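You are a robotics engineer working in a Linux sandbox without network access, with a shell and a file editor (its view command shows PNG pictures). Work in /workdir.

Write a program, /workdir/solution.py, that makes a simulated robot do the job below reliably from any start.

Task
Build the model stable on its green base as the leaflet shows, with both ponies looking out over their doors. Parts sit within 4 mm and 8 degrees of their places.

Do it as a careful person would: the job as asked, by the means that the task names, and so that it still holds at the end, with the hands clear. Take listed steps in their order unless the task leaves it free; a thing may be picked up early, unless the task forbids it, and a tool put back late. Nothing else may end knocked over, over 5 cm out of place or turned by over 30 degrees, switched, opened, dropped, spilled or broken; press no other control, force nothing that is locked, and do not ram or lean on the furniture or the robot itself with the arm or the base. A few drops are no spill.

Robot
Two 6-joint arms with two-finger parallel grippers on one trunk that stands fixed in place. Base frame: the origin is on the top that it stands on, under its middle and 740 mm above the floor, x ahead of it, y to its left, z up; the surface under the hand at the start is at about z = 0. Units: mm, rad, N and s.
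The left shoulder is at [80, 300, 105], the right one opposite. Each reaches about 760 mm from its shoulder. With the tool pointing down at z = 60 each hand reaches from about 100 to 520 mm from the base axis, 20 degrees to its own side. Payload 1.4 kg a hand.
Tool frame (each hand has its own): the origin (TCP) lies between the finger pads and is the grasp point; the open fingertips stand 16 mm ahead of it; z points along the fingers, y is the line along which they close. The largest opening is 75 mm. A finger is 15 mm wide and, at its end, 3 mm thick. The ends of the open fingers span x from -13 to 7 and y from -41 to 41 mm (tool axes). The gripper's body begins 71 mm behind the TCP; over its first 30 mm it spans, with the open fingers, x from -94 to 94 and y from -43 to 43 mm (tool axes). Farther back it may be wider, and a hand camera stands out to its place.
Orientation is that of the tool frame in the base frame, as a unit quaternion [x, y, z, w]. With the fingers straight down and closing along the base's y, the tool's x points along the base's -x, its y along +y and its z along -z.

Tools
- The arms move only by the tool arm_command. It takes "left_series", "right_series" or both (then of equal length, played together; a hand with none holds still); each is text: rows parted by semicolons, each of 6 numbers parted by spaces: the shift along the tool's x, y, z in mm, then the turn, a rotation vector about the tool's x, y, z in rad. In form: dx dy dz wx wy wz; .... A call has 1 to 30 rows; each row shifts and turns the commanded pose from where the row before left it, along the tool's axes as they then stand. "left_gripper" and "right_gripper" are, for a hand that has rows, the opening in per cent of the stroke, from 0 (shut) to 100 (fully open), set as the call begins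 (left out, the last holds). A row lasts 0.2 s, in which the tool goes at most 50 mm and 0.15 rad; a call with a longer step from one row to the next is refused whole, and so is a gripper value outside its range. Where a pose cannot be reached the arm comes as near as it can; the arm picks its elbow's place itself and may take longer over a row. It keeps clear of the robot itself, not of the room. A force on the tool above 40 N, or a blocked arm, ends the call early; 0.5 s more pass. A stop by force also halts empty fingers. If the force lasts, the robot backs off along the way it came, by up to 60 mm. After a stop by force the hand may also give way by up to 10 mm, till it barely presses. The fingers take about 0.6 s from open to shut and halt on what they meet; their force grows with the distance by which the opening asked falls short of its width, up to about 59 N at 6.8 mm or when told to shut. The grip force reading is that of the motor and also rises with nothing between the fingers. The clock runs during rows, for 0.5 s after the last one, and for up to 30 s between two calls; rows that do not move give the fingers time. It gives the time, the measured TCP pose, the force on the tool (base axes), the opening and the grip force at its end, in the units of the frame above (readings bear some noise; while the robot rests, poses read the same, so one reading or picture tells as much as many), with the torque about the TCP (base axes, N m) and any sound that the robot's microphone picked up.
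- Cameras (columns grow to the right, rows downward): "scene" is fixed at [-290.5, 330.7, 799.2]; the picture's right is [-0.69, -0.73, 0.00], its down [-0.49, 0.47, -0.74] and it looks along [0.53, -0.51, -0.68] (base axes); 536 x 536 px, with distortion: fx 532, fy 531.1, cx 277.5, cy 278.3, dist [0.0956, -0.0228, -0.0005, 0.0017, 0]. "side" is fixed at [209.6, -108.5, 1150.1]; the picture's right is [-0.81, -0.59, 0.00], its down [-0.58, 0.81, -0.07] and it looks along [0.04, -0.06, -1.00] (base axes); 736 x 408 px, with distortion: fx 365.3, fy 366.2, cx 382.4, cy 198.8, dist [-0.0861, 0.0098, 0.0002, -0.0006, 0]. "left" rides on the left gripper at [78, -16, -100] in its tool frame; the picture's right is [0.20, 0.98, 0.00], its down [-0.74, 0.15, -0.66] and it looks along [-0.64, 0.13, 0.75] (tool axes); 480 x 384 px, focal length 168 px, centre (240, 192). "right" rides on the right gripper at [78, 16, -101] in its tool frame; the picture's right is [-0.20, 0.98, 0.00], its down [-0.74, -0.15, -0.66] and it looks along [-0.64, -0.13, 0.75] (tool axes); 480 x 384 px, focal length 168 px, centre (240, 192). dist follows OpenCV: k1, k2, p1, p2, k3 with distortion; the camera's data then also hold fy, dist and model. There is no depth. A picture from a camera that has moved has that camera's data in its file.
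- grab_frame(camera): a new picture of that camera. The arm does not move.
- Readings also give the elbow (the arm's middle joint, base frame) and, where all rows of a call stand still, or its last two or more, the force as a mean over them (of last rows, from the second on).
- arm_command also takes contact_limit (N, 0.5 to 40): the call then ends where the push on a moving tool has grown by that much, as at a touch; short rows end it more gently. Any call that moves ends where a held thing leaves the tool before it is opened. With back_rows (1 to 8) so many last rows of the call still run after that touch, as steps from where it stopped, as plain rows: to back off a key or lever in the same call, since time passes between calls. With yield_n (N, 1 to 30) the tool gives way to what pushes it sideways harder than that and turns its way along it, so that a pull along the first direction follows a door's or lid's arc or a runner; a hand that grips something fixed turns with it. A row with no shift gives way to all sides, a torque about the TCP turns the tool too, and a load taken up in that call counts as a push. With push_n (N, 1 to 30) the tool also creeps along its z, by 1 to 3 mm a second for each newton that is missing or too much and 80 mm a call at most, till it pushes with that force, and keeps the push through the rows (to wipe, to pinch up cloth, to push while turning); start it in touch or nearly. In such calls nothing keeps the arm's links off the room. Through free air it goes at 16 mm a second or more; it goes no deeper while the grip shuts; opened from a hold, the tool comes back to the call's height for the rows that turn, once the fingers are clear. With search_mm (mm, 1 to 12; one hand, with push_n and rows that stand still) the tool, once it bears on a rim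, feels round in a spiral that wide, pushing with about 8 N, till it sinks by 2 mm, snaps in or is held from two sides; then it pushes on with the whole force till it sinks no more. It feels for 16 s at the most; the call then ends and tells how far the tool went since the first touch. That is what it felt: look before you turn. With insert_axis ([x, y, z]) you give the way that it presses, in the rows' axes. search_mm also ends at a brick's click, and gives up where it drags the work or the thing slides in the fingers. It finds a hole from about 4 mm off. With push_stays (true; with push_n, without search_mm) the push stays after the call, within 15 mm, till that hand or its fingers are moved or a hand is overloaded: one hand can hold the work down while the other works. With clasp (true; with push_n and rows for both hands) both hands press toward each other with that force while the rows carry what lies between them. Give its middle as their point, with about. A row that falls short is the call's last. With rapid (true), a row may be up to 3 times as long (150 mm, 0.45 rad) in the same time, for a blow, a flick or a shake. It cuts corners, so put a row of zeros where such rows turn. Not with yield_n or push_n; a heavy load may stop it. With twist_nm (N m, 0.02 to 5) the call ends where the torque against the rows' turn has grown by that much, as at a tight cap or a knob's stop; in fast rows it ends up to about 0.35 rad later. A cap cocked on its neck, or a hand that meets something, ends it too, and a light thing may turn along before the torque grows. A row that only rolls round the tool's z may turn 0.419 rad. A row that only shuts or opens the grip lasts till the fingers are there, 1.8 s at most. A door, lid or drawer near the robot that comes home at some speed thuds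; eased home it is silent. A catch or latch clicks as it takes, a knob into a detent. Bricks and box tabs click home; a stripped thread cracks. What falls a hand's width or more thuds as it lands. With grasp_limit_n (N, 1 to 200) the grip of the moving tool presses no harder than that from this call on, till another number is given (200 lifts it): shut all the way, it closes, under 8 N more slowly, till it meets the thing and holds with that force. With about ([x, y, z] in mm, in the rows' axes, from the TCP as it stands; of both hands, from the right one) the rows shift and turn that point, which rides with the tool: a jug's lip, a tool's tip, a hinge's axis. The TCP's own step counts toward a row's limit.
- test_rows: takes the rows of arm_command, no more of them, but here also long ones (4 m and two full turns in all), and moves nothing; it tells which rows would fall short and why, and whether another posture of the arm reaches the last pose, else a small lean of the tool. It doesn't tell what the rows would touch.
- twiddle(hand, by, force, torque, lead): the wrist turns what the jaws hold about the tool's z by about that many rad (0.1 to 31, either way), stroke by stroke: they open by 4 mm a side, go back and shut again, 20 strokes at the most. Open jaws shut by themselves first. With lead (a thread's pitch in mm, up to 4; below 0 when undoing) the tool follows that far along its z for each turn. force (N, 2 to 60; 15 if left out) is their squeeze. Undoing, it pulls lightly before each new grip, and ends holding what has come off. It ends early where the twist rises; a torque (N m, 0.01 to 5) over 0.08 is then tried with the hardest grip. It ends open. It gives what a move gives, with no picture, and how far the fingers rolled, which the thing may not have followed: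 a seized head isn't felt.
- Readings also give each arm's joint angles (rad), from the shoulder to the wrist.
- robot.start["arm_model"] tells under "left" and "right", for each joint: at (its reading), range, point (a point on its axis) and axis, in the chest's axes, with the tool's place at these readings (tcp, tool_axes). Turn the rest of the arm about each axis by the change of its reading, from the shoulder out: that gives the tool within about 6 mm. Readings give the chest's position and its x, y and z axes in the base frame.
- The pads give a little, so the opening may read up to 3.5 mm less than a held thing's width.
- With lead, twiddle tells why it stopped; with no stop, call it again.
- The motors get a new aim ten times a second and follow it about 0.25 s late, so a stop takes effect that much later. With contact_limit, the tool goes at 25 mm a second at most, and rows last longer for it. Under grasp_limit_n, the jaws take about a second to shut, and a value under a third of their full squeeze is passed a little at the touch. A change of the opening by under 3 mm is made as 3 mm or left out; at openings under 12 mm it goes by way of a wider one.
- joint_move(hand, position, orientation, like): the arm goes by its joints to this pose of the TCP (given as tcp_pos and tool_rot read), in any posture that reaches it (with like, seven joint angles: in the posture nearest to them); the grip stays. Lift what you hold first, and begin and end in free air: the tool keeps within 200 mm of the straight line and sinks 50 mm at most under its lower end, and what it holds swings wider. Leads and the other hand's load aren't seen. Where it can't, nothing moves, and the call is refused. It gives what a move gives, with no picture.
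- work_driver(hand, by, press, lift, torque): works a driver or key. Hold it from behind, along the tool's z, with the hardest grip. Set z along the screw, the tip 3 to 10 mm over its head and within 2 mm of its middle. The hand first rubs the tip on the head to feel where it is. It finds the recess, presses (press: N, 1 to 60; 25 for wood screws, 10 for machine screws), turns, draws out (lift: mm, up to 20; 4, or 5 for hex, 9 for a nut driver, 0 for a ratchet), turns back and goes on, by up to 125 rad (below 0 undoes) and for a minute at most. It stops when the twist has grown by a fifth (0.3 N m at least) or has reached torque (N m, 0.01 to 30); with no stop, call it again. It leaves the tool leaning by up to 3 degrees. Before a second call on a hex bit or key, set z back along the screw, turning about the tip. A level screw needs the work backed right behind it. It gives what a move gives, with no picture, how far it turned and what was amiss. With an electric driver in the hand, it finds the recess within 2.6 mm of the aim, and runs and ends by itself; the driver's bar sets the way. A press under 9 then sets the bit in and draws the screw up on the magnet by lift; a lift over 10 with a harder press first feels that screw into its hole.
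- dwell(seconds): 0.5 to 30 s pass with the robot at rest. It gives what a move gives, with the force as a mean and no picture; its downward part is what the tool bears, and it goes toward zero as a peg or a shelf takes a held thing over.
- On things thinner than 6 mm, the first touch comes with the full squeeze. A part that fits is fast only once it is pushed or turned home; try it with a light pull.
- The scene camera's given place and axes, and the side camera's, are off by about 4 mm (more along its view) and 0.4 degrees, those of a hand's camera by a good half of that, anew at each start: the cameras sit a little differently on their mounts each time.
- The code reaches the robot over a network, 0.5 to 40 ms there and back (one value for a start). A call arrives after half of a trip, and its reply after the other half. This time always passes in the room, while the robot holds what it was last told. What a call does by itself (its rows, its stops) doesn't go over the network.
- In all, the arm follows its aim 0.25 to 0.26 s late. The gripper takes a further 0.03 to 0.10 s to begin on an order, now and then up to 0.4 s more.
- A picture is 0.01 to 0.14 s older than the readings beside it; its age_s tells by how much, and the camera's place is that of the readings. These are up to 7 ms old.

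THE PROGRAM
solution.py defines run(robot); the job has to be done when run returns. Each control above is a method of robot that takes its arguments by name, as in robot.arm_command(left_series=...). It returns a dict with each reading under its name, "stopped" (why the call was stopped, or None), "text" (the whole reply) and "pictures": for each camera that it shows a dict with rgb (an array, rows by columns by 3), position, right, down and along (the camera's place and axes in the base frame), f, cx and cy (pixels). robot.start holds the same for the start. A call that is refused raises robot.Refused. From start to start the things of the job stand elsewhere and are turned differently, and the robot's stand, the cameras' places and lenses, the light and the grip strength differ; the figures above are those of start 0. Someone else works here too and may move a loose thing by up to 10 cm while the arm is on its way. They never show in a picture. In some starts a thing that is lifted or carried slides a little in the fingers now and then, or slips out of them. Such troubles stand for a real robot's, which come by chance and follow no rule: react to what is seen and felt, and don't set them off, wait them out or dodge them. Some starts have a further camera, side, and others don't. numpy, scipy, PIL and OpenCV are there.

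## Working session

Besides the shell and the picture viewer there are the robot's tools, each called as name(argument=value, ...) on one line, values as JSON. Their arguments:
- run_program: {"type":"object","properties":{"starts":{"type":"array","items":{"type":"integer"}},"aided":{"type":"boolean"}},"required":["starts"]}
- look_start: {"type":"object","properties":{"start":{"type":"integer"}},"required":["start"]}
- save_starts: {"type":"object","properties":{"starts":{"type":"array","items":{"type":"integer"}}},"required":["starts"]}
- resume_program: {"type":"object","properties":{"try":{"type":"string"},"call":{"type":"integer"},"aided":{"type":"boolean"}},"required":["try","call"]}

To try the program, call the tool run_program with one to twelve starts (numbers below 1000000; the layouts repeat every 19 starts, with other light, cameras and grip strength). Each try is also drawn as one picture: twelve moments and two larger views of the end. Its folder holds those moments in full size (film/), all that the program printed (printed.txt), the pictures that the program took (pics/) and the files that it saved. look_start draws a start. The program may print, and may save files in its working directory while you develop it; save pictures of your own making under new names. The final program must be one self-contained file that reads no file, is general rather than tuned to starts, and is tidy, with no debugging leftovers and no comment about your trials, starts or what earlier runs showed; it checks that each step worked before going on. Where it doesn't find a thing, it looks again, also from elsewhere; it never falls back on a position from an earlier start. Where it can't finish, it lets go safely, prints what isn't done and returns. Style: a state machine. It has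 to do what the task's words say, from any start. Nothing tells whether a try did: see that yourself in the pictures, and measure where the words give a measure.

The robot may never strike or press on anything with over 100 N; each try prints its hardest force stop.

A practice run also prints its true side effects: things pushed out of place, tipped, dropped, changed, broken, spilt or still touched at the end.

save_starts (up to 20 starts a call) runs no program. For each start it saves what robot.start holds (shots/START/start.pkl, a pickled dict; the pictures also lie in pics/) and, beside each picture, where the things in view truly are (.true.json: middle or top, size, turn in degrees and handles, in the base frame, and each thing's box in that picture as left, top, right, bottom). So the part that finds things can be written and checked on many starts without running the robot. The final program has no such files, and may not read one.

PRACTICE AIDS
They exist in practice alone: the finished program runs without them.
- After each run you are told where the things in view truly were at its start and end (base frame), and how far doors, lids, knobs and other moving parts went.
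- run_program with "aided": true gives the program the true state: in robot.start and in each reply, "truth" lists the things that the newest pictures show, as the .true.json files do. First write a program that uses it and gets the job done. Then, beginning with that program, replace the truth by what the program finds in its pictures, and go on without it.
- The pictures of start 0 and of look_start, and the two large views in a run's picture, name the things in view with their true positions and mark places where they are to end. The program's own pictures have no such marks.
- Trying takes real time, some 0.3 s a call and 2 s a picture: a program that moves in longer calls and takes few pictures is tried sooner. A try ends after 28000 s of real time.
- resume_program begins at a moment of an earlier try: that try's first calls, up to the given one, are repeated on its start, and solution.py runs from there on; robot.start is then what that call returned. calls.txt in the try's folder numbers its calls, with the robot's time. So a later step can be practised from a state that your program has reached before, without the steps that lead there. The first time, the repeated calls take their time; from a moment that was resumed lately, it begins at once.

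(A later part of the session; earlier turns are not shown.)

```bash
cd /workdir; cat src/60_room.py; cat src/35_finding.py
```

```text
# ---------------------------------------------------------------- the room

class Shot:
    """A picture with the readings of its moment, and the loose thing that it is about, if any."""

    def __init__(self, arm, view, reply, subject=None):
        self.arm, self.view, self.reply, self.subject = arm, view, reply, subject
        self.support, self.fitted = {}, False

    def outline(self, *things):
        """How many points of these things' outlines should show, and how many of them do."""
        return np.sum([(0, 0)] + [self.support.get(thing, (0, 0)) for thing in things], 0)

    def share(self, *things):
        expected, found = self.outline(*things)
        return self.fitted * found / (expected + 5)

    def belies(self, *things):
        """Whether it shows that these things are not where they are thought to be."""
        expected, found = self.outline(*things)
        return found < 0.35 * expected - 2

    def evidence(self):
        return colour_evidence(self.view)


class Room:
    """The robot, the kit and what is known of where they are."""
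    ON_TABLE = np.array([1, 1, 0, 0, 0, 0.012])
    SLIDE = np.array([3, 0, 3, 0, 0.05, 0])
    SIGHT = 650.0

    def __init__(self, robot):
        self.robot, self.reply, self.estimate = robot, robot.start, Estimate()
        self.arms = [Arm(self, side, robot.start) for side in SIDES]
        self.table = Frame("table", None, np.eye(4), Shape().box((-100, -1500, -20), (700, 1500, 0), "table").done())
        self.trunk = Frame("trunk", None, np.eye(4), trunk_shape())
        self.base, self.leaflet, self.roof, self.trough = map(Thing, (BASE, LEAFLET, ROOF, TROUGH))
        self.post_rack, self.panel_rack, *self.ponies = map(Thing, (POST_RACK, PANEL_RACK, *PONIES))
        depth = RACK_TOP - RACK_FLOOR
        self.rack_seats = [Seat(POST, self.post_rack, shift(x, 0, RACK_FLOOR), depth) for x in POST_HOLES]
        self.rack_seats += [Seat(VANE, self.post_rack, flat(VANE_HOLE, 0, np.pi / 2, RACK_TOP - VANE_DEPTH), VANE_DEPTH)]
        self.rack_seats += [Seat(kind, self.panel_rack, shift(0, y, RACK_FLOOR), depth)
                            for kind, y in zip([WALL] * 4 + [DIVIDER] + [DOOR] * 2, PANEL_SLOTS)]
        self.loose = [self.base, self.panel_rack, self.roof, self.post_rack, self.leaflet, self.trough, *self.ponies]
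        self.things = self.loose + [Thing(seat.kind, seat) for seat in self.rack_seats]
        self.vane = next(thing for thing in self.things if thing.kind is VANE)
        self.steps = stable_seats(self.base, self.roof)
        for thing in self.things:
            self.estimate.add(thing, np.zeros(6) if thing in self.loose else (0.4, 0.4, 0, 0.005, 0.001, 0.005))
        self.lost, self.unseen = set(self.loose), set(self.loose)

    def call(self, control, **arguments):
        try:
            reply = getattr(self.robot, control)(**arguments)
        except self.robot.Refused as refusal:
            raise Trouble(f"the robot refused a call ({refusal})") from None
        if control != "grab_frame":
            self.reply = reply
            self.read(reply)
        return reply

    def read(self, reply):
        for arm in self.arms:
            arm.read(reply)

    def known(self):
        return [thing for thing in self.things if self.lost.isdisjoint(thing.chain())]

    def family(self, thing):
        """A thing with all that stands on it."""
        return [other for other in self.things if thing in other.chain()]

    def stand(self, thing, world, doubt):
        """Takes a thing to stand on the table below this pose, give or take so many mm."""
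        self.estimate.put(thing, None, flat(*world[:2, 3], heading(world)), doubt * self.ON_TABLE)

    def occupant(self, seat):
        return next((thing for thing in self.things if thing.seat is seat), None)

    def vacant(self, seats):
        return [seat for seat in seats if self.occupant(seat) is None]

    def in_place(self, thing):
        return any(thing.seat in step for step in self.steps)

    def lose(self, thing):
        """Takes a thing to be somewhere on the table."""
        self.stand(thing, thing.world, 0)
        self.lost.add(thing)
        self.unseen.add(thing)
        if thing not in self.loose:
            self.loose.append(thing)

    def sway(self):
        """The posts stand loosely in their sockets: at a touch they give way, and the panels with them."""
        for part in filter(self.in_place, self.things):
            if part.kind is POST:
                self.estimate.loosen(part, (0, 0, 0, 0.015, 0.015, 0))
            elif part.seat.between:
                self.estimate.loosen(part, (0.3, 0.15, 0, 0.01, 0, 0.005))

    def settle(self):
        """Left alone, the parts stand upright in their places."""
        for part in filter(self.in_place, self.things):
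            if part is not self.roof:
                self.estimate.put(part, part.seat.parent, part.seat.local, (0.3, 0.3, 0.1, 0.004, 0.004, 0.01))

    def use(self, arm):
        """Gets the other arm out of this one's way."""
        for other in self.arms:
            if other is not arm:
                other.park()
        return arm

    def nearest_arm(self, frame):
        return min(self.arms, key=lambda arm: norm(arm.tool.shoulder - frame.world[:3, 3]))

    def robot_parts(self, arm):
        """What of the robot may be in this arm's way or sight."""
        return [self.trunk] + [limb for other in self.arms if other is not arm for limb in other.limbs]

    def space(self, arm, *without, alone=False, table=True):
        """What an arm has to keep clear of; if alone, with the other arm parked."""
        frames = [self.trunk] + [thing for thing in self.things if self.unseen.isdisjoint(thing.chain()) and thing not in without]
        solids = [(frame.world @ T, half) for frame in frames for T, half in frame.shape.solids]
        for other in self.arms:
            if arm and other is not arm:
                solids += [(limb.world @ T, half + (35 if alone else 10))
                           for limb in (other.parked_limbs if alone else other.limbs) for T, half in limb.shape.solids]
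        return Space(solids + [TABLE_SOLID] * table)

    def shoot(self, arm, subject=None, doubt=0.0):
        """Takes a picture; its subject may have been nudged by so many mm since the last one."""
        if subject:
            subject = subject.chain()[-1]
            self.estimate.loosen(subject, doubt * self.ON_TABLE)
        shot = Shot(arm, View(self.call("grab_frame", camera=arm.side)["pictures"][arm.side]), self.reply, subject)
        if arm.held:
            self.track(shot, arm.held, adjoint(inverse(arm.held.local)) * self.SLIDE)
        return shot

    def track(self, shot, thing, root):
        """Follows a thing that may have slid or sunk far; the columns of root are its likely twists in its own frame."""
        back, root = inverse(shot.arm.camera.world), root[:, root.any(0)]
        others = [(other.shape, back @ other.world) for other in self.known() + shot.arm.fingers + [self.table]
                  if other is not thing]
        change, gain = match_outline(shot.view, thing.shape, back @ thing.world, others, root, self.estimate.random)
        if gain > 0.07:
            self.note("TRACK", thing, gain, twist(change))
            thing.local = thing.local @ twist(change)
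            self.estimate.widen(thing, 0.5 * adjoint(thing.local) @ root)

    def observe(self, shot):
        """Fits all that is known to a picture, leaving out what does not agree with it."""
        arm = shot.arm
        self.read(shot.reply)
        near = [thing for thing in self.known() if apart(thing.world, arm.camera.world)[0] < self.SIGHT]
        others, before = [self.table, arm.limbs[-1]] + self.robot_parts(arm), self.estimate.remember()
        if shot.subject in (self.base, self.post_rack, self.panel_rack):
            others += [thing for thing in near if thing.chain()[-1] not in (shot.subject, arm.tool)]
            near = [thing for thing in near if thing not in others]
        shot.support = support = self.estimate.observe(shot.view, arm.camera, near + arm.fingers, others)
        expected, found = shot.outline(*near)
        misfits = [thing for thing in near if support[thing][1] < 0.45 * support[thing][0]]
        shot.fitted = found > 0.4 * expected + np.sqrt(2 * expected)
        if not shot.fitted:
            self.estimate.recall(before)
        elif shot.outline(*misfits)[1] > 5:
            self.estimate.recall(before)
            self.estimate.observe(shot.view, arm.camera, [thing for thing in near if thing not in misfits] + arm.fingers,
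                                  others + misfits)

    def refit(self, shot, thing, spread, own_axes=True):
        """Fits a picture both as if a thing had stayed and as if it had shifted, and keeps what it bears out."""
        before, family = self.estimate.remember(), self.family(thing)
        self.observe(shot)
        stayed, after, result = shot.share(*family), self.estimate.remember(), (shot.support, shot.fitted)
        self.estimate.recall(before)
        self.estimate.loosen(thing, spread, own_axes)
        self.observe(shot)
        self.note("refit", thing, stayed, shot.share(*family))
        if shot.share(*family) < stayed + 0.07 + 2 / (shot.outline(*family)[0] + 5):
            self.estimate.recall(after)
            shot.support, shot.fitted = result

    def searches(self, thing, shots):
        """A search for a lost thing, with all that stands on it, in each picture."""
        random, searches = self.estimate.random, {}
        looks = Looks([(member.shape, inverse(thing.world) @ member.world) for member in self.family(thing)],
                      shots[0].view, random)
        for shot in shots:
            self.read(shot.reply)
            arm, back = shot.arm, inverse(shot.arm.camera.world)
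            known = self.known() + arm.fingers + [arm.limbs[-1]] + self.robot_parts(arm)
            unexplained = over_table(shot.view, arm.camera.world)
            unexplained &= ~covered(shot.view, [(frame.shape, back @ frame.world) for frame in known])
            searches[shot] = Search(shot.view, arm.camera.world, shot.evidence * unexplained, looks, random)
        return searches

    def try_place(self, thing, place, searches):
        """Fits a thing to its best pictures from a first guess. Tells how well they bear it out, and what is then known."""
        before, outline, colour = self.estimate.remember(), np.zeros(2), 0.0
        self.stand(thing, flat(*place), 10)
        scores = {shot: search.scores(place[None])[0] for shot, search in searches.items()}
        for shot in sorted(scores, key=scores.get, reverse=True)[:3]:
            if scores[shot] > 0.1 * max(scores.values()):
                self.observe(shot)
                outline += shot.outline(*self.family(thing))
        for shot, search in searches.items():
            self.read(shot.reply)
            colour += search.score(self.family(thing), shot.arm.camera.world)
        place, after = np.array([*thing.world[:2, 3], heading(thing.world)]), self.estimate.remember()
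        merit = np.clip(outline[1] / (outline[0] + 10) - 0.25, 0, 0.2 if thing in self.ponies else 1) * colour
        self.estimate.recall(before)
        return merit, place, after

    def find(self, thing, shots):
        """Seeks a lost thing in these pictures by its colours, and takes the place at which its outline fits best."""
        searches = self.searches(thing, shots)
        guesses = np.vstack([best_places([search], search.guesses(2000), 3) for search in searches.values()])[:, 1:]
        turned_round = searches[shots[0]].looks.turned_round
        guesses = np.vstack([guesses, turned_round(guesses)])
        if thing is self.leaflet:
            guesses = guesses[np.cos(guesses[:, 2]) > 0.5]
        places = best_places(list(searches.values()), guesses, 6)
        places = places[places[:, 0] > 0.3 * places[:, 0].max(initial=0), 1:]
        self.lost.remove(thing)
        trials = [self.try_place(thing, place, searches) for place in places[:4]]
        if trials:
            trials.append(self.try_place(thing, turned_round(max(trials, key=lambda trial: trial[0])[1]), searches))
        merit, _, memory = max(trials, key=lambda trial: trial[0], default=(0, None, None))
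        if merit > 0:
            self.estimate.recall(memory)
            self.unseen.discard(thing)
        else:
            self.lost.add(thing)
        self.read(self.reply)
        return merit > 0

    def tell_head_from_tail(self, pony, shots):
        """Turns a pony round if these pictures show it that way."""
        place = np.array([*pony.world[:2, 3], heading(pony.world)])
        self.lost.add(pony)
        searches = self.searches(pony, shots)
        self.lost.remove(pony)
        kept, turned = (self.try_place(pony, place + (0, 0, turn), searches) for turn in (0, np.pi))
        self.note("head", pony, float(kept[0]), float(turned[0]))
        if turned[0] > kept[0]:
            self.estimate.recall(turned[2])
        self.observe(shots[-1])
# ---------------------------------------------------------------- finding things by their colours

# Colours that tell things apart: chroma, brightness, the spread of that brightness, and the paints that show them.
COLOURS = (((0.72, 0.12), 4.8, 0.40, ("table", "rack", "rack side")),
           ((0.22, 0.93), 4.6, 0.40, ("grass", "green top")),
           ((1.45, -1.2), 4.3, 0.45, ("red", "red top")),
           ((-0.1, 0.00), 4.4, 0.28, ("slate",)),
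           ((0.08, 0.02), 5.1, 0.28, ("white", "grey coat")),
           ((-0.85, 0.05), 5.0, 0.30, ("water",)),
           ((0.90, 0.45), 4.9, 0.25, ("straw",)),
           ((1.55, 0.25), 4.6, 0.35, ("gold",)),
           ((1.35, -0.45), 4.2, 0.35, ("brown coat",)))
COLOUR = {PAINT[paint]: index for index, colour in enumerate(COLOURS) for paint in colour[3]}
COLOUR[PAINT["paper"]] = len(COLOURS)  # White with a print of any colour.


def colour_evidence(view):
    """For each colour and pixel, from 1 if it shows that colour to -1 if it shows another."""
    rgb = cv2.GaussianBlur(view.rgb, (3, 3), 0.7)
    wood = np.all(abs(tone(rgb) - TONES[PAINT["table"]]) < (0.35, 0.15, 0.7), -1)
    _, patches = cv2.connectedComponents(cv2.erode(wood.astype(np.uint8), np.ones((7, 7))))
    wood = (patches > 0) & (np.bincount(patches.ravel())[patches] > 1500)
    if wood.any():
        rgb *= np.array(PAINTS["table"]) / np.median(rgb[wood], 0)
    tones, likeness = tone(rgb), []
    for chroma, brightness, spread, _ in COLOURS:
        vivid, angle = norm(chroma), np.arctan2(chroma[1], chroma[0])
        miss = (tones - (*chroma, brightness)) @ rot_z(angle)[:3, :3] / (0.13 + 0.14 * vivid, 0.08 + 0.05 * vivid, spread)
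        likeness.append((1 + np.sum(miss ** 2, -1) / 8) ** -5.5)
    likeness = np.array(likeness, np.float32)
    likeness[0] *= 2
    shares = likeness / (likeness.sum(0) + 0.001)
    wood, white = shares[COLOUR[PAINT["table"]]], shares[COLOUR[PAINT["white"]]]
    evidence = [-white, *(2 * shares[1:] - 1), white - wood]  # Wood is everywhere, so it speaks for nothing.
    return np.array([0.5 * (plane + cv2.dilate(plane, np.ones((3, 3)))) for plane in evidence])


def over_table(view, camera):
    """The pixels that look at the table."""
    rays = view.rays(np.dstack(np.meshgrid(*map(np.arange, view.size)))) @ camera[:3, :3].T
    ahead = camera[0, 3] - camera[2, 3] * rays[..., 0] / np.minimum(rays[..., 2], -1e-6)
    return (rays[..., 2] < 0) & (ahead > 0) & (ahead < 720)


def covered(view, items):
    """The pixels at which these shapes would show, with a margin."""
    rows, columns = np.mgrid[1:view.size[1]:3, 1:view.size[0]:3]
    seen = Render(view, items).cast(np.column_stack([columns.ravel(), rows.ravel()]))[0] >= 0
    return cv2.dilate(cv2.resize(seen.reshape(rows.shape).astype(np.uint8), tuple(view.size)), np.ones((5, 5))) > 0


class Looks:
    """Points of the telling colours on some shapes, and from which sides each of them is seen."""
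    BEARINGS, HEIGHTS = 16, 4

    def __init__(self, items, view, random):
        telling = [(shape, T) for shape, T in items if shape.telling]
        dots = []
        for shape, T in telling:
            places, normals, paints = shape.dots(max(200 // len(telling), 70), random)
            dots.append((apply(T, places), normals @ T[:3, :3].T, paints))
        self.places, self.normals, paints = (np.concatenate(values) for values in zip(*dots))
        self.colours = np.array([COLOUR[paint] for paint in paints])
        areas = np.bincount(self.colours, norm(self.normals, axis=1))
        self.paints = set(paints)
        self.middle = self.places[self.colours == 1 + areas[1:].argmax()].mean(0)
        self.weights = np.sqrt(areas.max() / np.maximum(areas, 1))  # A small patch of another colour tells much.
        self.normals *= self.weights[self.colours, None]
        self.radius = norm(self.places[:, :2], axis=1).mean()
        self.seen = np.zeros((self.HEIGHTS, self.BEARINGS, len(paints)), bool)
        for height, bearing in np.ndindex(self.seen.shape[:2]):
            back = inverse(rot_z(2 * np.pi * bearing / self.BEARINGS) @ rot_y(0.35 * (height + 0.5))
                           @ shift(z=600) @ rot_x(np.pi))
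            points = apply(back, self.places)
            _, found, planes = Render(view, [(shape, back @ T) for shape, T in items]).cast(view.project(points))
            self.seen[height, bearing] = (found == paints) & (np.sum(planes * points, 1) < 1.01)

    def turned_round(self, places):
        """Other places (x, y, yaw) at which the main colour looks much the same."""
        away = 2 * np.exp(1j * places[..., 2]) * (self.middle @ (1, 1j, 0))
        return places + np.stack([away.real, away.imag, np.full(away.shape, np.pi)], -1)

    def seen_from(self, ways, yaws):
        """Which points are seen from these directions, when the shapes are turned by these angles."""
        bearings = np.rint((np.arctan2(ways[:, 1], ways[:, 0]) - yaws) * self.BEARINGS / (2 * np.pi)).astype(int)
        heights = (np.arctan2(norm(ways[:, :2], axis=1), ways[:, 2]) / 0.35).astype(int)
        return self.seen[np.minimum(heights, self.HEIGHTS - 1), bearings % self.BEARINGS]


class Search:
    """Seeks a thing that rests on the table in one picture."""
    NEAREST, FARTHEST = 60.0, 700.0

    def __init__(self, view, camera, evidence, looks, random):
        self.view, self.camera, self.evidence, self.looks, self.random = view, camera, evidence, looks, random

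    def guesses(self, count):
        """Random places (x, y, yaw) that put a point of the thing onto a pixel of its colour."""
        guesses, camera, looks = [np.zeros((0, 3))], self.camera, self.looks
        for colour in np.unique(looks.colours):
            rows, columns = np.nonzero(cv2.blur(self.evidence[colour], (3, 3)) > 0.3)
            if len(rows) > 8:
                share = min(int(count * np.mean(looks.colours == colour)), 20 * len(rows))
                chosen, yaw = self.random.integers(len(rows), size=share), self.random.uniform(-np.pi, np.pi, share)
                dot = self.random.choice(looks.places[looks.colours == colour], share)
                rays = self.view.rays(np.column_stack([columns[chosen], rows[chosen]])) @ camera[:3, :3].T
                way = rays * (dot[:, 2:] - camera[2, 3]) / np.minimum(rays[:, 2:], -1e-6)
                middle = (way + camera[:3, 3]) @ (1, 1j, 0) - np.exp(1j * yaw) * (dot @ (1, 1j, 0))
                guesses.append(np.column_stack([middle.real, middle.imag, yaw])[norm(way, axis=1) < self.FARTHEST])
        guesses = np.vstack(guesses)
        return guesses[guesses[:, 0] > 0]

    def scores(self, guesses):
        """For each guess, about how many pixels the thing would explain, less those that speak against it."""
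        view, looks, back = self.view, self.looks, inverse(self.camera)
        turns = back[:3, :3] @ Rotation.from_rotvec(guesses[:, 2:] * UP).as_matrix()
        points = turns @ looks.places.T + apply(back, guesses * (1, 1, 0))[:, :, None]
        depth = np.maximum(points[:, 2], self.NEAREST)
        areas = np.maximum(-np.sum(turns @ looks.normals.T * points, 1), 0) * view.focal ** 2 / norm(points, axis=1) ** 3
        areas *= looks.seen_from(self.camera[:3, 3] - guesses * (1, 1, 0), guesses[:, 2])
        u, v = (np.rint(points[:, k] / depth * view.focal + view.centre[k]).astype(int) for k in (0, 1))
        inside = (depth > self.NEAREST) & (u >= 0) & (u < view.size[0]) & (v >= 0) & (v < view.size[1])
        return np.sum(areas * inside * (self.evidence[looks.colours, v * inside, u * inside] - 0.02), 1)

    def score(self, things, camera):
        """The same, pixel by pixel, for things as they are now thought to stand."""
        step = 1 + int(self.looks.radius / 35)
        rows, columns = np.mgrid[:self.view.size[1]:step, :self.view.size[0]:step].reshape(2, -1)
        render = Render(self.view, [(thing.shape, inverse(camera) @ thing.world) for thing in things])
        paints = render.cast(np.column_stack([columns, rows]))[1]
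        return step ** 2 * sum(self.looks.weights[COLOUR[paint]] * np.sum(
            self.evidence[COLOUR[paint], rows[paints == paint], columns[paints == paint]]) for paint in self.looks.paints)


def best_places(searches, guesses, count):
    """The few best places (score, x, y, yaw) near these guesses, judged by all searches together."""
    def judge(places):
        return sum(search.scores(places) for search in searches)

    def differ(places, other):
        return (norm(places[:, :2] - other[:2], axis=1) > 0.3 * radius) | (abs(wrap(places[:, 2] - other[2])) > 0.5)

    radius, random = searches[0].looks.radius, searches[0].random
    scores, results = judge(guesses) if len(guesses) else [], np.zeros((0, 4))
    for _ in range(count):
        if len(guesses):
            first = best = guesses[scores.argmax()]
            for width in (0.5, 0.5, 0.4, 0.4, 0.3, 0.2, 0.1):
                steps = random.normal(size=(50, 3)) * width * (radius, radius, 0.6) * 0.05 ** random.random((50, 3))
                tries = np.vstack([best, best + apply(rot_z(best[2]), steps)])
                values = judge(tries)
                best = tries[values.argmax()]
            if values.max() > 10 and differ(results[:, 1:], best).all():
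                results = np.vstack([results, np.r_[values.max(), best]])
            other = differ(guesses, first) & differ(guesses, best)
            guesses, scores = guesses[other], scores[other]
    return results[np.argsort(-results[:, 0])]
```

```bash
cd /workdir; cat src/80_handling.py
```

```text
# ---------------------------------------------------------------- looking for things

def survey(room):
    """Looks over the table with both hands' cameras and seeks what is lost."""
    shots = []
    for arm in room.arms:
        if arm.tool.world[2, 3] < 150 and not room.known():
            reach, bearing = norm((arm.tool.world[:3, 3] - arm.tool.shoulder)[:2]), arm.posture[0] * SIDES[arm.side] / DEG
            arm.slide(arm.station(reach, 180, 15, bearing), arm.station(200, 185, 9, bearing), step=20)
            arm.grip(30)
        room.use(arm)
        jitter = room.estimate.random.uniform(-12, 12) * bool(room.known())
        for reach, height, tilt, bearings in ((200, 185, 9, (-45, -5, 35, 72)), (220, 268, 28, (-40, 10, 60))):
            for bearing in bearings:
                with contextlib.suppress(NoWay):
                    arm.travel(arm.station(reach, height, tilt, bearing + jitter))
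                    shots.append(room.shoot(arm))
        arm.park()
    for thing in room.loose * 2:
        if thing in room.lost and room.find(thing, shots) and thing in (room.panel_rack, room.roof, room.leaflet):
            for shot in shots:
                room.observe(shot)
    for shot in shots:
        room.observe(shot)
    room.read(room.reply)


def inspect(room, thing, arm=None):
    """Has a close look at a thing. If it is not where it was thought to be, seeks it, also from elsewhere."""
    arm, whole, shots = room.use(arm or room.nearest_arm(thing)), thing.chain()[-1], []
    for viewpoint in itertools.islice(arm.viewpoints(apply(thing.world, thing.shape.corners.mean(0))), 3):
        arm.travel(viewpoint)
        shots.append(shot := room.shoot(arm, thing, 3))
        room.refit(shot, whole, 12 * room.ON_TABLE)
        room.note("inspect", thing, *shot.outline(thing), *shot.outline(*room.family(whole)))
        if thing in room.ponies:
            room.tell_head_from_tail(thing, shots)
        for part in room.family(whole) * (whole is not room.base):
            expected, found = shot.outline(part)
            if any(part.kind.leans) and found < 0.7 * expected - 4:
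                room.refit(shot, part, (0.5, 0.5, 0, *part.kind.leans, 0.005))
        if shot.share(*room.family(whole)) > 0.45 and not shot.belies(thing):
            return
    room.note("SEEK", whole)
    room.lost.add(whole)
    if not room.find(whole, shots):
        raise Trouble(f"the {whole.name} is not where it was")


# ---------------------------------------------------------------- handling parts

def take(arm, thing, grip):
    """Goes to a thing with open fingers, looking as it goes, and shuts them on it. Tells its pose in the hand."""
    room, kind = arm.room, thing.kind
    arm.withdraw()
    arm.grip(grip.width + 2 * kind.room)
    entry = Planner(room, thing, 1).way_in(arm, grip, thing.world, kind.room)
    if entry is None:
        raise Trouble(f"there is no way to the {thing.name}")
    back = entry[:3, 3] - (thing.world @ grip.pose)[:3, 3]
    arm.travel(entry)
    shot = arm.look(thing, 1.5)
    for part in (1, 0.5, 0, 0, 0, 0):
        if shot.belies(*room.family(thing.chain()[-1])):
            raise Trouble(f"the {thing.name} is not where it was")
        arm.slide(pose(p=part * back) @ thing.world @ grip.pose, step=8)
        shot = arm.look(thing, 0.3)
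        miss = untwist(inverse(arm.tool.world) @ thing.world @ grip.pose)
        room.note("take", thing, inverse(thing.world @ grip.pose) @ pose(p=-part * back) @ arm.tool.world, *shot.outline(thing), *shot.outline(*room.family(thing.chain()[-1])))
        if not part and norm(miss[:3]) < 3:
            break
    if norm(miss[:3]) > 5:
        raise Trouble(f"the fingers do not get to the {thing.name}")
    arm.grip(0, grasp_limit_n=kind.force)
    arm.send([arm.command] * 3)
    room.note("opening %.1f" % arm.opening)
    if abs(arm.opening - grip.width + 1) > 3:
        raise Trouble(f"the fingers missed the {thing.name}")
    return twist(miss * (1, 0, 1, 0, 1, 0)) @ inverse(grip.pose)


def pick_up(move):
    """Takes a thing and draws it out of its seat, upright so that it does not jam there."""
    arm, thing, room, seat = move.arm, move.thing, move.arm.room, move.thing.seat
    in_hand = take(arm, thing, move.grip)
    low, leans = upright(thing.world) @ inverse(in_hand), lean(thing.world) > 2 * DEG
    room.estimate.put(thing, arm.tool, in_hand, (1, 0.4, 1, 0.015, 0.02, 0.015), own_axes=False)
    arm.held, arm.held_width, thing.seat = thing, move.grip.width, None
    arm.slide(*[low] * int(leans), shift(z=10 + (seat.depth if seat else 0)) @ low, step=5, free=False)
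    shot = arm.look(seat and seat.parent, 1.5)
    room.note("in hand", thing, thing.local @ move.grip.pose, *shot.outline(thing), "opening %.1f" % arm.opening)
    if seat and shot.belies(*room.family(seat.parent)):
        arm.slide(low, step=5, free=False)
        room.refit(room.shoot(arm), seat.parent.chain()[-1], 12 * room.ON_TABLE)
        if apart(thing.world, seat.world)[0] < 4:
            let_go(arm, thing, seat)
        raise Trouble(f"the {seat.parent.name} comes up with the {thing.name}")


def slide_base(move):
    """Drags the base over the table, pulling the farther the more it lags."""
    arm, base, goal, room = move.arm, move.thing, move.seat.world, move.arm.room
    take(arm, base, move.grip)
    aim = arm.tool.world
    for _ in range(3):
        held, start, aim = inverse(arm.tool.world) @ base.world, aim, goal @ inverse(base.world) @ aim
        arm.slide(aim, start=start, step=6, free=False)
        room.stand(base, arm.tool.world @ held, 4)
        arm.look(base)
        room.note("drag", base, inverse(goal) @ base.world)
        distance, angle = apart(base.world, goal)
        if distance < 5 and angle < 2 * DEG:
            break
    arm.release()
    arm.withdraw()
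    arm.look(base, 3)


def let_go(arm, thing, seat):
    """Opens the fingers, which leaves the thing in its seat."""
    arm.release()
    if seat.parent is None:
        arm.room.stand(thing, thing.world, 2)
    else:
        thing.seat = seat
        arm.room.estimate.put(thing, seat.parent, seat.local, np.zeros(6))
    arm.withdraw()


def swivel(move):
    """Turns the vane in its hole."""
    arm, vane = move.arm, move.thing
    hand = shift(z=2) @ inverse(take(arm, vane, move.grip))
    arm.slide(*(T @ hand for T in line(vane.world, move.seat.world, 15, 0.2)), free=False)
    let_go(arm, vane, move.seat)


def sits_well(arm, thing):
    """Looks whether a thing sits in its seat, with any posts upright beside it. Unless the first picture shows
    that, it looks from elsewhere; so it does with a panel, which the hand's camera sees edge on."""
    room, seat, doubt = arm.room, thing.seat, False
    leans, posts = np.multiply(thing.kind.leans, not room.in_place(thing)), list(map(room.occupant, seat.between))
    elsewhere = itertools.islice(arm.viewpoints(apply(seat.world, thing.shape.corners.mean(0))), 2)
    for viewpoint in itertools.chain([None] * (not posts), elsewhere):
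        if viewpoint is not None:
            with contextlib.suppress(NoWay):
                arm.travel(viewpoint)
        room.settle()
        room.estimate.put(thing, seat.parent, seat.local, (1, 1, 1, 0.02, 0.02, 0.02))
        shot = room.shoot(arm, thing, 1)
        room.observe(shot)
        room.track(shot, thing, np.diag([1, 1, 3 + thing.kind.drop / 3, *leans, 0]))
        room.refit(shot, thing, (2, 2, 3, 0.05, 0.05, 0.05))
        room.note("left", thing, inverse(seat.world) @ thing.world, *shot.outline(thing), *(shot.outline(post) for post in posts))
        distance, angle = apart(seat.world, thing.world)
        if distance > 3 or angle > 6 * DEG + norm(leans) or any(map(shot.belies, [thing, *posts])):
            doubt = True
        elif shot.fitted and shot.outline(thing)[1] > 6:
            room.settle()
            return True
    return not doubt


class Insertion:
    """Sets the held thing into a seat. It is tipped so that one corner dips in first; that corner is brought to
    the seat's corner, and from there the rest of the foot follows."""
    HOVER, PUSH, ATTEMPTS = 5.0, 0.6, 6

    def __init__(self, move):
        self.arm, self.room, self.thing, self.seat, self.turn = move.arm, move.arm.room, move.thing, move.seat, move.turn
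        self.foot, self.signs = self.thing.kind.foot, np.array(move.corner)
        self.corner, self.square = np.r_[self.signs * self.foot.half, 0], self.signs.all()
        self.inset, self.dip = self.foot.inset, self.foot.dip
        self.posts, self.offset = list(map(self.room.occupant, self.seat.between)), np.eye(4)

    @property
    def rim(self):
        """The thing's pose when its foot is level with the rim, or with the tops of the posts."""
        return self.seat.world @ shift(z=self.seat.depth) @ self.offset @ rot_z(self.turn)

    def hand(self, inset, height, tipped=1.0):
        """The tool's pose with the low corner that far inside its place and that high over the rim."""
        return self.rim @ self.foot.tipped(self.signs, inset, height, tipped) @ inverse(self.thing.local)

    def miss(self):
        """How far the low corner is inside its place along x and y, how high it is, and how far the other end is off
        to the side."""
        relative, inward = inverse(self.rim) @ self.thing.world, np.where(self.signs, -self.foot.sense * self.signs, 1)
        x, y, z = (apply(relative, self.corner) - self.corner) * np.r_[inward, 1]
        return x, y, z, apply(relative, -self.corner)[1] + self.corner[1]

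    def heights(self):
        """How high each corner of the foot is over the rim."""
        return apply(inverse(self.rim) @ self.thing.world, [(*self.foot.half * signs, 0) for signs in self.foot.corners])[:, 2]

    def measure(self, touching=True):
        if touching and (self.posts or self.thing is self.room.roof):
            self.room.sway()
        self.arm.look(self.seat.parent, 0.5)
        if self.posts and not touching:
            tops = span(*(apply(post.world, POST_HEIGHT * UP) for post in self.posts))
            self.offset = inverse(self.seat.world @ shift(z=self.seat.depth)) @ tops
        return self.miss()

    def check_hold(self):
        """Looks whether the thing has slid in the fingers, and whether its seat is still there."""
        room, parent = self.room, self.seat.parent
        room.settle()
        for post in self.posts:
            room.estimate.loosen(post, (0, 0, 0, 0.008, 0.008, 0))
        if parent is room.roof:
            room.estimate.loosen(room.roof, (1, 1, 0.5, 0.005, 0.005, 0.005))
        shot = room.shoot(self.arm, parent, 2)
        room.refit(shot, self.thing, (4, 0.2, 4, 0.005, 0.08, 0.005), own_axes=False)
        room.note("hold", self.thing.local, *shot.outline(self.thing), *shot.outline(*room.family(parent)))
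        if shot.belies(*room.family(parent)):
            raise Trouble(f"the {parent.name} is not where it was")

    def aim(self):
        """Brings the low corner over its way in."""
        for _ in range(5):
            self.arm.slide(self.hand(self.inset, self.HOVER), step=4)
            x, y, z, aside = self.measure(touching=False)
            x, y = (x, y) - self.inset * abs(self.signs)
            if self.square:
                good = max(abs(x), abs(y)) < 2
            else:
                good = max(abs(x) / 1.5, abs(y), abs(aside) / 2) < 0.8 or not self.seat.depth
            if good and abs(z - self.HOVER) < 2.5:
                break

    def enter(self):
        """Tries to get the foot in and tells whether it is."""
        self.arm.slide(self.hand(self.inset, -self.dip), step=3, free=False)
        self.measure()
        if self.square:
            return self.cap() if self.foot.sense < 0 else self.nestle()
        return self.thread() if self.signs.any() else self.plunge()

    def plunge(self):
        """Lets a round end find its hole; from the rim it is drawn toward the middle."""
        for _ in range(3):
            x, y, z, _ = self.miss()
            if z < -2 and max(abs(x), abs(y)) < 2:
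                return True
            self.arm.slide(self.hand(0, -self.dip), step=2, free=False)
            self.measure()
        return False

    def nestle(self):
        """Pushes the low corner into the hole's corner, and rights the thing there while it goes down."""
        def cornered(height, tipped=1.0):
            force = self.rim[:3, :2] @ self.signs * self.PUSH
            return self.arm.pressing(self.hand(0, height, tipped), apply(self.rim, self.corner), force)

        self.arm.slide(self.hand(0, -self.dip), last := cornered(-self.dip), step=2, free=False)
        x, y, z, _ = self.measure()
        if min(x, y) < -3:
            self.dip += 1.2
            return False
        if z > 0.5:
            return False
        deep = min(self.seat.depth + 2.5, 10)
        self.arm.slide(cornered(-min(self.dip + 4, deep)), cornered(-deep, 0), step=3, start=last, free=False)
        x, y, _, aside = self.measure()
        if self.seat.depth > 6:
            return self.heights().max() < -4
        middle = self.heights().mean()
        return middle < -1.2 and max(abs(x), abs(y), abs(aside)) < 0.8 - 0.6 * middle

    def thread(self):
        """Brings a panel's high end over its own way in, which takes the low corner a little past its place, and
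        goes straight down. An end that misses its groove would wedge the posts apart."""
        past, deep, tipped = (-1.3, 18, 1) if self.posts else (-0.5, 12, 0.3)
        for _ in range(4):
            self.arm.slide(self.hand(past, -7), step=2)
            x, _, z, aside = self.measure()
            if z > -2:
                return False
            if max(abs(x - past), abs(aside)) < 1.2:
                break
        self.arm.slide(self.hand(past, -deep, tipped), step=3, free=False)
        x, _, _, aside = self.measure()
        return self.heights().max() < -4 and (not self.posts or x > -3.3 and abs(aside) < 2.8)

    def cap(self):
        """Draws the roof's low corner against its post, so that the far sides are clear of theirs, and levels it."""
        self.arm.slide(self.hand(-2.5, -self.dip - 1), step=2, free=False)
        if self.measure()[2] > -1:
            self.inset += 1.5
            return False
        for _ in range(3):
            self.arm.slide(self.hand(-2, -self.seat.depth - 2.5, 0), step=3, free=False)
            self.measure()
            if self.heights().max() < -2.3:
                return True
        return False

    def lower(self):
        """Takes the thing down to where it is let go, easing it where it sticks. Tells whether it got there."""
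        self.offset, bottom = np.eye(4), -self.seat.depth + (self.thing.kind.drop if self.posts else 0) - 1
        for height in [*np.arange(-40, bottom + 5, -35), bottom]:
            for _ in range(3):
                self.arm.slide(self.hand(0, height, 0), step=5, free=False)
                z = self.measure()[2]
                if z < height + 5:
                    break
                self.room.note("STICKS")
                self.arm.slide(self.hand(0, z + 3, 0), step=4, free=False)
            else:
                return False
        return True

    def lift(self):
        height = max(-self.heights().min(), 0) + self.HOVER + 2
        self.arm.slide(shift(z=height) @ self.arm.tool.world, step=4, free=False)

    def run(self):
        self.room.note("signs", self.signs)
        heights = self.HOVER + np.array([5, 1] if self.posts else [15, 10, 5, 1])
        starts = [self.hand(self.inset, height) for height in heights]
        self.arm.travel(next((T for T in starts if solve(self.arm.tool.shoulder, T, 0.01) is not None), starts[-1]))
        for _ in range(self.ATTEMPTS):
            self.check_hold()
            self.aim()
            if (not self.seat.depth or self.enter()) and self.lower():
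                return let_go(self.arm, self.thing, self.seat)
            self.room.note("RETRY")
            self.lift()
        raise Trouble(f"the {self.thing.name} does not go in")
```

```bash
cd /workdir; cat src/45_parts.py; cat dev/fake.py; cat tmp/allfake.sh; cat tmp/why.py
```

```text
# ---------------------------------------------------------------- the kinds of parts and how they may be held

class Grip:
    """A way to hold a part: the tool's pose in the part's frame, the width between the pads, and how poor it is."""

    def __init__(self, tool, width, cost=0.0):
        self.pose, self.width, self.cost = tool, width, cost


def grip_at(point, yaw, tilt, width, cost=0.0, outward=0.0):
    """A grip from above; the angles are in degrees."""
    tool = shift(*point) @ rot_z(yaw * DEG) @ shift(outward) @ rot_y(np.pi - tilt * DEG)
    return Grip(tool, width, cost + ((tilt - 12) / 35) ** 2)


class Foot:
    """The end of a part that goes into a seat (or over it, if it is a cap), given by half its length and width.
    It is fed in tipped, with its far ends higher by rise; its low corner dips in at some inset from its place."""

    def __init__(self, half, inset, dip, rise, cap=False):
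        self.half, self.inset, self.dip, self.sense = np.array(half, float), inset, dip, -1 if cap else 1
        self.tips = np.minimum(np.arctan2(rise, 2 * self.half - 3), 16 * DEG)
        self.corners = list(itertools.product(*((-1, 1) if size else (0,) for size in half)))

    def tipped(self, corner, inset, height, part=1.0):
        """The part's pose over the seat's rim, with that corner low, so far inside its place and so high."""
        about_y, about_x = part * self.tips * corner * (1, -1)
        return (shift(*np.multiply(corner, -inset * self.sense), height)
                @ about(np.r_[self.half * corner, 0], twist((0, 0, 0, about_x, about_y, 0))))


class Kind:
    """What parts of one kind share. They look the same after a turn of 2 pi / turns; the open fingers leave them
    some room on each side; they are let go at a drop above their seat's floor; in a rack they may lean about x and y."""

    def __init__(self, name, shape, grips=(), foot=None, turns=1, room=10.0, force=50.0, drop=0.0, leans=(0, 0)):
        self.name, self.shape, self.grips, self.foot = name, shape, grips, foot
        self.turns, self.room, self.force, self.drop, self.leans = turns, room, force, drop, leans


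def panel_grips(heights):
    return [grip_at((0, 0, z), yaw, tilt, 5, cost + abs(outward + 4) / 25, outward) for z, cost in heights
            for yaw in (0, 180) for tilt in (0, 10, 17, 24, 30, 36) for outward in (-34, -28, -16, -4, 8, 20, 26)]


def post_grips():
    return [grip_at((0, 0, z), yaw, tilt, 18, (z - 76) / 40) for z in (76, 88, 100) for yaw in (0, 90, 180, 270)
            for tilt in (0, 10, 20, 30, 38, 46, 54)]


def pony_grips():
    return [grip_at((x, 0, 47), yaw, tilt, 16, abs(x + 4) / 15) for x in (-4, -15, 8) for yaw in (0, 180)
            for tilt in range(-40, 51, 10)]


def trough_grips():
    return [grip_at((0, 0, 24.5), yaw, tilt, width, width / 50) for yaw, width in ((0, 22), (90, 50), (180, 22), (270, 50))
            for tilt in (-20, -10, 0, 10, 20, 30)]


def roof_grips():
    return [grip_at((0, 0, z), yaw, tilt, 26, z - 63) for yaw, z in ((0, 63), (90, 65), (180, 63), (270, 65))
            for tilt in (0, 10, 20, 28, 36, 44)]


def vane_grips():
    return [grip_at((0, 0, 50), yaw, tilt, 6, outward=-3) for yaw in (0, 180) for tilt in (0, 10, 20, 28, 36, 44, 52)]


def base_grips():
    """One fingertip in a socket, the other at the base's edge."""
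    spans = [(x, -68.2, 57.6, abs(x) / 100) for x in (-110, 0, 110)] + [(0, 93.2, 7.6, 2)]
    return [grip_at((x, y, 25.5), yaw, 20, width, cost, -5.5) for x, y, width, cost in spans for yaw in (0, 180)]


WALL_GRIPS, PANEL_FOOT = panel_grips([(57, 0), (70, 0.6), (84, 1.5)]), Foot((PANEL_HALF, 0), 2.2, 3.2, 10)
BASE = Kind("base", base_shape(), base_grips(), room=6.5)
POST = Kind("post", post_shape(), post_grips(), Foot((9, 9), 4.5, 3.6, 5.5), 4, room=7)
WALL = Kind("wall", wall_shape(), WALL_GRIPS, PANEL_FOOT, 2, room=6, leans=(0.07, 0))
DIVIDER = Kind("divider", divider_shape(), WALL_GRIPS, PANEL_FOOT, 2, room=6, leans=(0.07, 0))
DOOR = Kind("door", door_shape(), panel_grips([(42, 0), (49, 0.3), (56, 1)]), PANEL_FOOT, 2, room=6, drop=16, leans=(0.07, 0))
ROOF = Kind("roof", roof_shape(), roof_grips(), Foot((122, 67), 2.5, 3.6, 8, cap=True), 2, room=8)
TROUGH = Kind("trough", trough_shape(), trough_grips(), Foot((25, 11), 4.5, 3, 5.5), 2, force=30)
PONIES = [Kind(coat + " pony", pony_shape(coat + " coat"), pony_grips(), Foot((29, 14), 4.5, 3, 5.5), room=8, force=30)
          for coat in ("brown", "grey")]
VANE = Kind("vane", vane_shape(), vane_grips(), Foot((0, 0), 0, 6, 0), room=8, leans=(0.05, 0.05))
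LEAFLET, POST_RACK = Kind("leaflet", leaflet_shape()), Kind("post rack", post_rack_shape())
PANEL_RACK = Kind("panel rack", panel_rack_shape())


class Thing(Frame):
    """A thing of the job. It stands in a seat, or else on the table, or it is in a hand."""

    def __init__(self, kind, seat=None):
        super().__init__(kind.name, seat and seat.parent, seat.local if seat else np.eye(4), kind.shape)
        self.kind, self.seat, self.failures = kind, seat, []


class Seat:
    """A place for a part, as its pose on a parent (or the table). It sinks so deep into a hole, or else into the
    grooves of the posts that stand in two other seats."""

    def __init__(self, kind, parent, local, depth, between=()):
        self.kind, self.parent, self.local, self.depth, self.between = kind, parent, local, depth, between

    @property
    def world(self):
        return self.local if self.parent is None else self.parent.world @ self.local


def stable_seats(base, roof):
    """The places of all parts on the base, step by step as the leaflet shows them."""
    groove, sunk, middle = POST_HEIGHT - SOCKET_DEPTH, BASE_TOP - RECESS_DEPTH, STALLS[0][1]
    posts = [Seat(POST, base, shift(x, y, BASE_TOP - SOCKET_DEPTH), SOCKET_DEPTH) for x, y in SOCKETS]

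    def panels(kind, *pairs):
        return [Seat(kind, base, span(*(np.r_[SOCKETS[k], BASE_TOP] for k in pair)), groove, [posts[k] for k in pair])
                for pair in pairs]

    return [[Seat(TROUGH, base, shift(*TROUGH_PLACE, sunk), RECESS_DEPTH)],
            [Seat(kind, base, flat(x, y, -np.pi / 2, sunk), RECESS_DEPTH) for kind, (x, y) in zip(PONIES, STALLS)],
            posts, panels(DIVIDER, (4, 1)), panels(WALL, (0, 1), (1, 2), (3, 0), (5, 2)), panels(DOOR, (3, 4), (4, 5)),
            [Seat(ROOF, base, shift(0, middle, 116.5), 5.5)],
            [Seat(VANE, roof, shift(z=CUPOLA_TOP - VANE_DEPTH), VANE_DEPTH)]]
# kinematic smoke test: perfect sight, joints with a dead band, no contact
import sys,os
os.environ.setdefault('OPENBLAS_NUM_THREADS','1')
sys.path.insert(0,'/workdir/dev')
import h,lib,json,collections
from h import *
from off import fake
L=json.load(open('/workdir/tmp/layouts.json'))
class Refused(Exception): pass
class Fake:
    Refused=Refused
    def __init__(s,n):
        s.start={k:v for k,v in pickle.load(open('/workdir/shots/%d/start.pkl'%n,'rb')).items() if k!='pictures'}
        s.r=dict(s.start,stopped=None,text='');s.q={a:read_angles(s.r,a) for a in SIDES};s.T={a:read_pose(s.r,a) for a in SIDES};s.rng=np.random.default_rng(n);s.rows=0;s.pics=0;s.worst=[]
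    def arm_command(s,**k):
        for a in SIDES:
            if a+'_series' not in k: continue
            op=s.r[a+'_opening'];text='';A=s.job.room.arms[a=='right'];mv=s.job.move
            if a+'_gripper' in k: op=k[a+'_gripper']*.75 or (s.width-1)
            sp=s.job.room.space(A,A.held,*([mv.thing] if mv and (A.shut or not A.held and a+'_gripper' in k) else []));hand=A.balls(False)
            for row in k[a+'_series'].split(';'):
                d=np.array(row.split(),float);assert norm(d[:3])<=50 and norm(d[3:])<=.15;s.rows+=1
                s.T[a]=s.T[a]@twist(d);q=solve(SHOULDERS[a],s.T[a])
                if q is None: text='out of reach';s.T[a]=read_pose(s.r,a);break
                band=.007+.002*s.rng.normal(size=6);e=q-s.q[a];s.q[a]=np.where(abs(e)>band,q-np.sign(e)*band,s.q[a])
                g=sp.arm_gaps(A.tool,s.q[a],hand);nf=2*len(FINGER_BALLS)
                if g[nf:].min()<0 or (g[:nf].min()<(0 if op>s.width+1 else -4) and s.width not in (57.6,7.6)): b=(g.argmin(),len(g));s.job.room.note('TOUCH',float(g[:nf].min()),float(g[nf:].min()),b)
            s.r=fake(s.r,a,s.q[a],op);T=forward(SHOULDERS[a],s.q[a]);s.r[a+'_tcp_pos']=T[:3,3];s.r[a+'_tool_rot']=Rotation.from_matrix(T[:3,:3]).as_quat();s.r['text']=text
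        return s.r
    width=0
def measure(s,**k):
    m=np.array(h._measure(s,**k));who=sys._getframe(1).f_code.co_name
    if who=='nestle': m[[0,1,3]]=0
    s.room.note(who,m)
    return m
Insertion.measure=measure
def go(n,verbose=False):
    rb=Fake(n);log=[]
    Room.note=lambda s,*a:log.append('%d %s'%(getattr(s,'calls',0),' '.join(map(fmt,a))))
    def shoot(R,arm,*a): rb.pics+=1;return Shot(arm,None,R.reply)
    def observe(R,shot): shot.fitted=True;shot.support={t:(100,100) for t in R.things}
    def find(R,t,shots): t.local=flat(*np.array(L[str(n)][t.name])*[1,1,DEG]);R.lost.discard(t);R.unseen.discard(t);return True
    Room.shoot,Room.observe,Room.find=shoot,observe,find;h.dump=Room.track=Room.tell_head_from_tail=lambda *a:0
    if not hasattr(lib,'_take'): lib._take=lib.take
    def take(arm,thing,grip,*a): rb.width=grip.width;return lib._take(arm,thing,grip,*a)
    lib.take=take
    for name,f in getattr(h,'FAKE',{}).items(): setattr(lib,name,f)
    job=rb.job=Job(rb);state=job.survey;t0=time.time()
    try:
        while state:
            state=job.step(state)
            if job.troubles and len(job.troubles)==1: job.room.robot=None;pickle.dump(job,open('/workdir/tmp/fakejob%d.pkl'%n,'wb'));job.room.robot=rb
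            if len(job.troubles)>2: break
    except Exception:
        import traceback;log.append('CRASH '+' '.join(traceback.format_exc()[-330:].replace('^','').replace('~','').split()))
    open('/workdir/tmp/fake%d.txt'%n,'w').write('\n'.join(log))
    bad=[l for l in log if any(w in l for w in ('CRASH','TOUCH','STOP','TROUBLE','ASIDE'))]
    print(n,'placed',placed(job),'calls',job.room.calls,'pics',rb.pics,'rows',rb.rows,'retries',sum('RETRY' in l for l in log),'%.0fs'%(time.time()-t0),len(bad),bad[:2],bad[-1] if len(bad)>2 else '',flush=True)
if __name__=='__main__':
    for n in ([n for n in range(19) if n!=15] if sys.argv[1]=='all' else map(int,sys.argv[1].split(','))): go(n)
cd /workdir
(./r dev/fake.py 0,2,18,1,3,4,5,6,7 > tmp/fa.txt & ./r dev/fake.py 9,11,8,10,12,13,14,16,17 > tmp/fb.txt; wait); cat tmp/fa.txt tmp/fb.txt | grep -v "is built" | grep -v " 0 \[\]" | cut -c1-200
for n in 0 1 2 3 4 5 6 7 8 9 10 11 12 13 14 16 17 18; do echo $n $(grep "=====" tmp/fake$n.txt | awk '{if ($0~/False/ || $NF>5 || $3=="vane") printf "%s%s:%.0f ", substr($3,1,2), ($0~/False/?"*":""), $NF}'); done
import sys
from h import *
from fake import *
def why(P,arm,grip,room_to_open,poses):
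    hand=hand_balls(arm.side,grip.width+2*room_to_open)
    for T in poses:
        q=solve(arm.tool.shoulder,T@grip.pose,-9)
        if q is None: return 'far'
        if slack(q)<P.least[0]: return 'j%d%s'%(np.argmin(np.minimum(q-JOINT_LOW,JOINT_HIGH-q))+1,' %.2f'%slack(q))
        g=P.spaces[arm].arm_gaps(arm.tool,q,hand);nf=2*len(FINGER_BALLS)
        if g[:nf].min()<P.least[1]: return 'fing %.0f'%g[:nf].min()
        if g[-1]<P.least[2]: return 'own %.0f'%(g[-1]/2)
        if g[nf:].min()<P.least[2]: return 'body%d %.0f'%(g[nf:].argmin(),g[nf:].min())
    return 'OK'
if __name__=='__main__':
  for n in map(int,sys.argv[1].split(',')):
    job=pickle.load(open('/workdir/tmp/fakejob%d.pkl'%n,'rb'));R=refresh(job.room);t=job.thing;P=Planner(R,t);g=job.goal
    print(n,t.name,xyh(t.world),'goal',xyh(g.world),'base',xyh(R.base.world))
    for arm in R.arms:
        d=t.seat.depth if t.seat else 0
        print(arm.side,'take',[why(P,arm,gr,t.kind.room,[t.world,shift(z=d+8)@t.world])+('' if P.way_in(arm,gr,t.world,t.kind.room) is not None else '*') for gr in t.kind.grips])
        print(arm.side,'set',[why(P,arm,gr,RELEASE,[shift(z=z)@g.world for z in (0,g.depth+14)]) for gr in t.kind.grips])
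```

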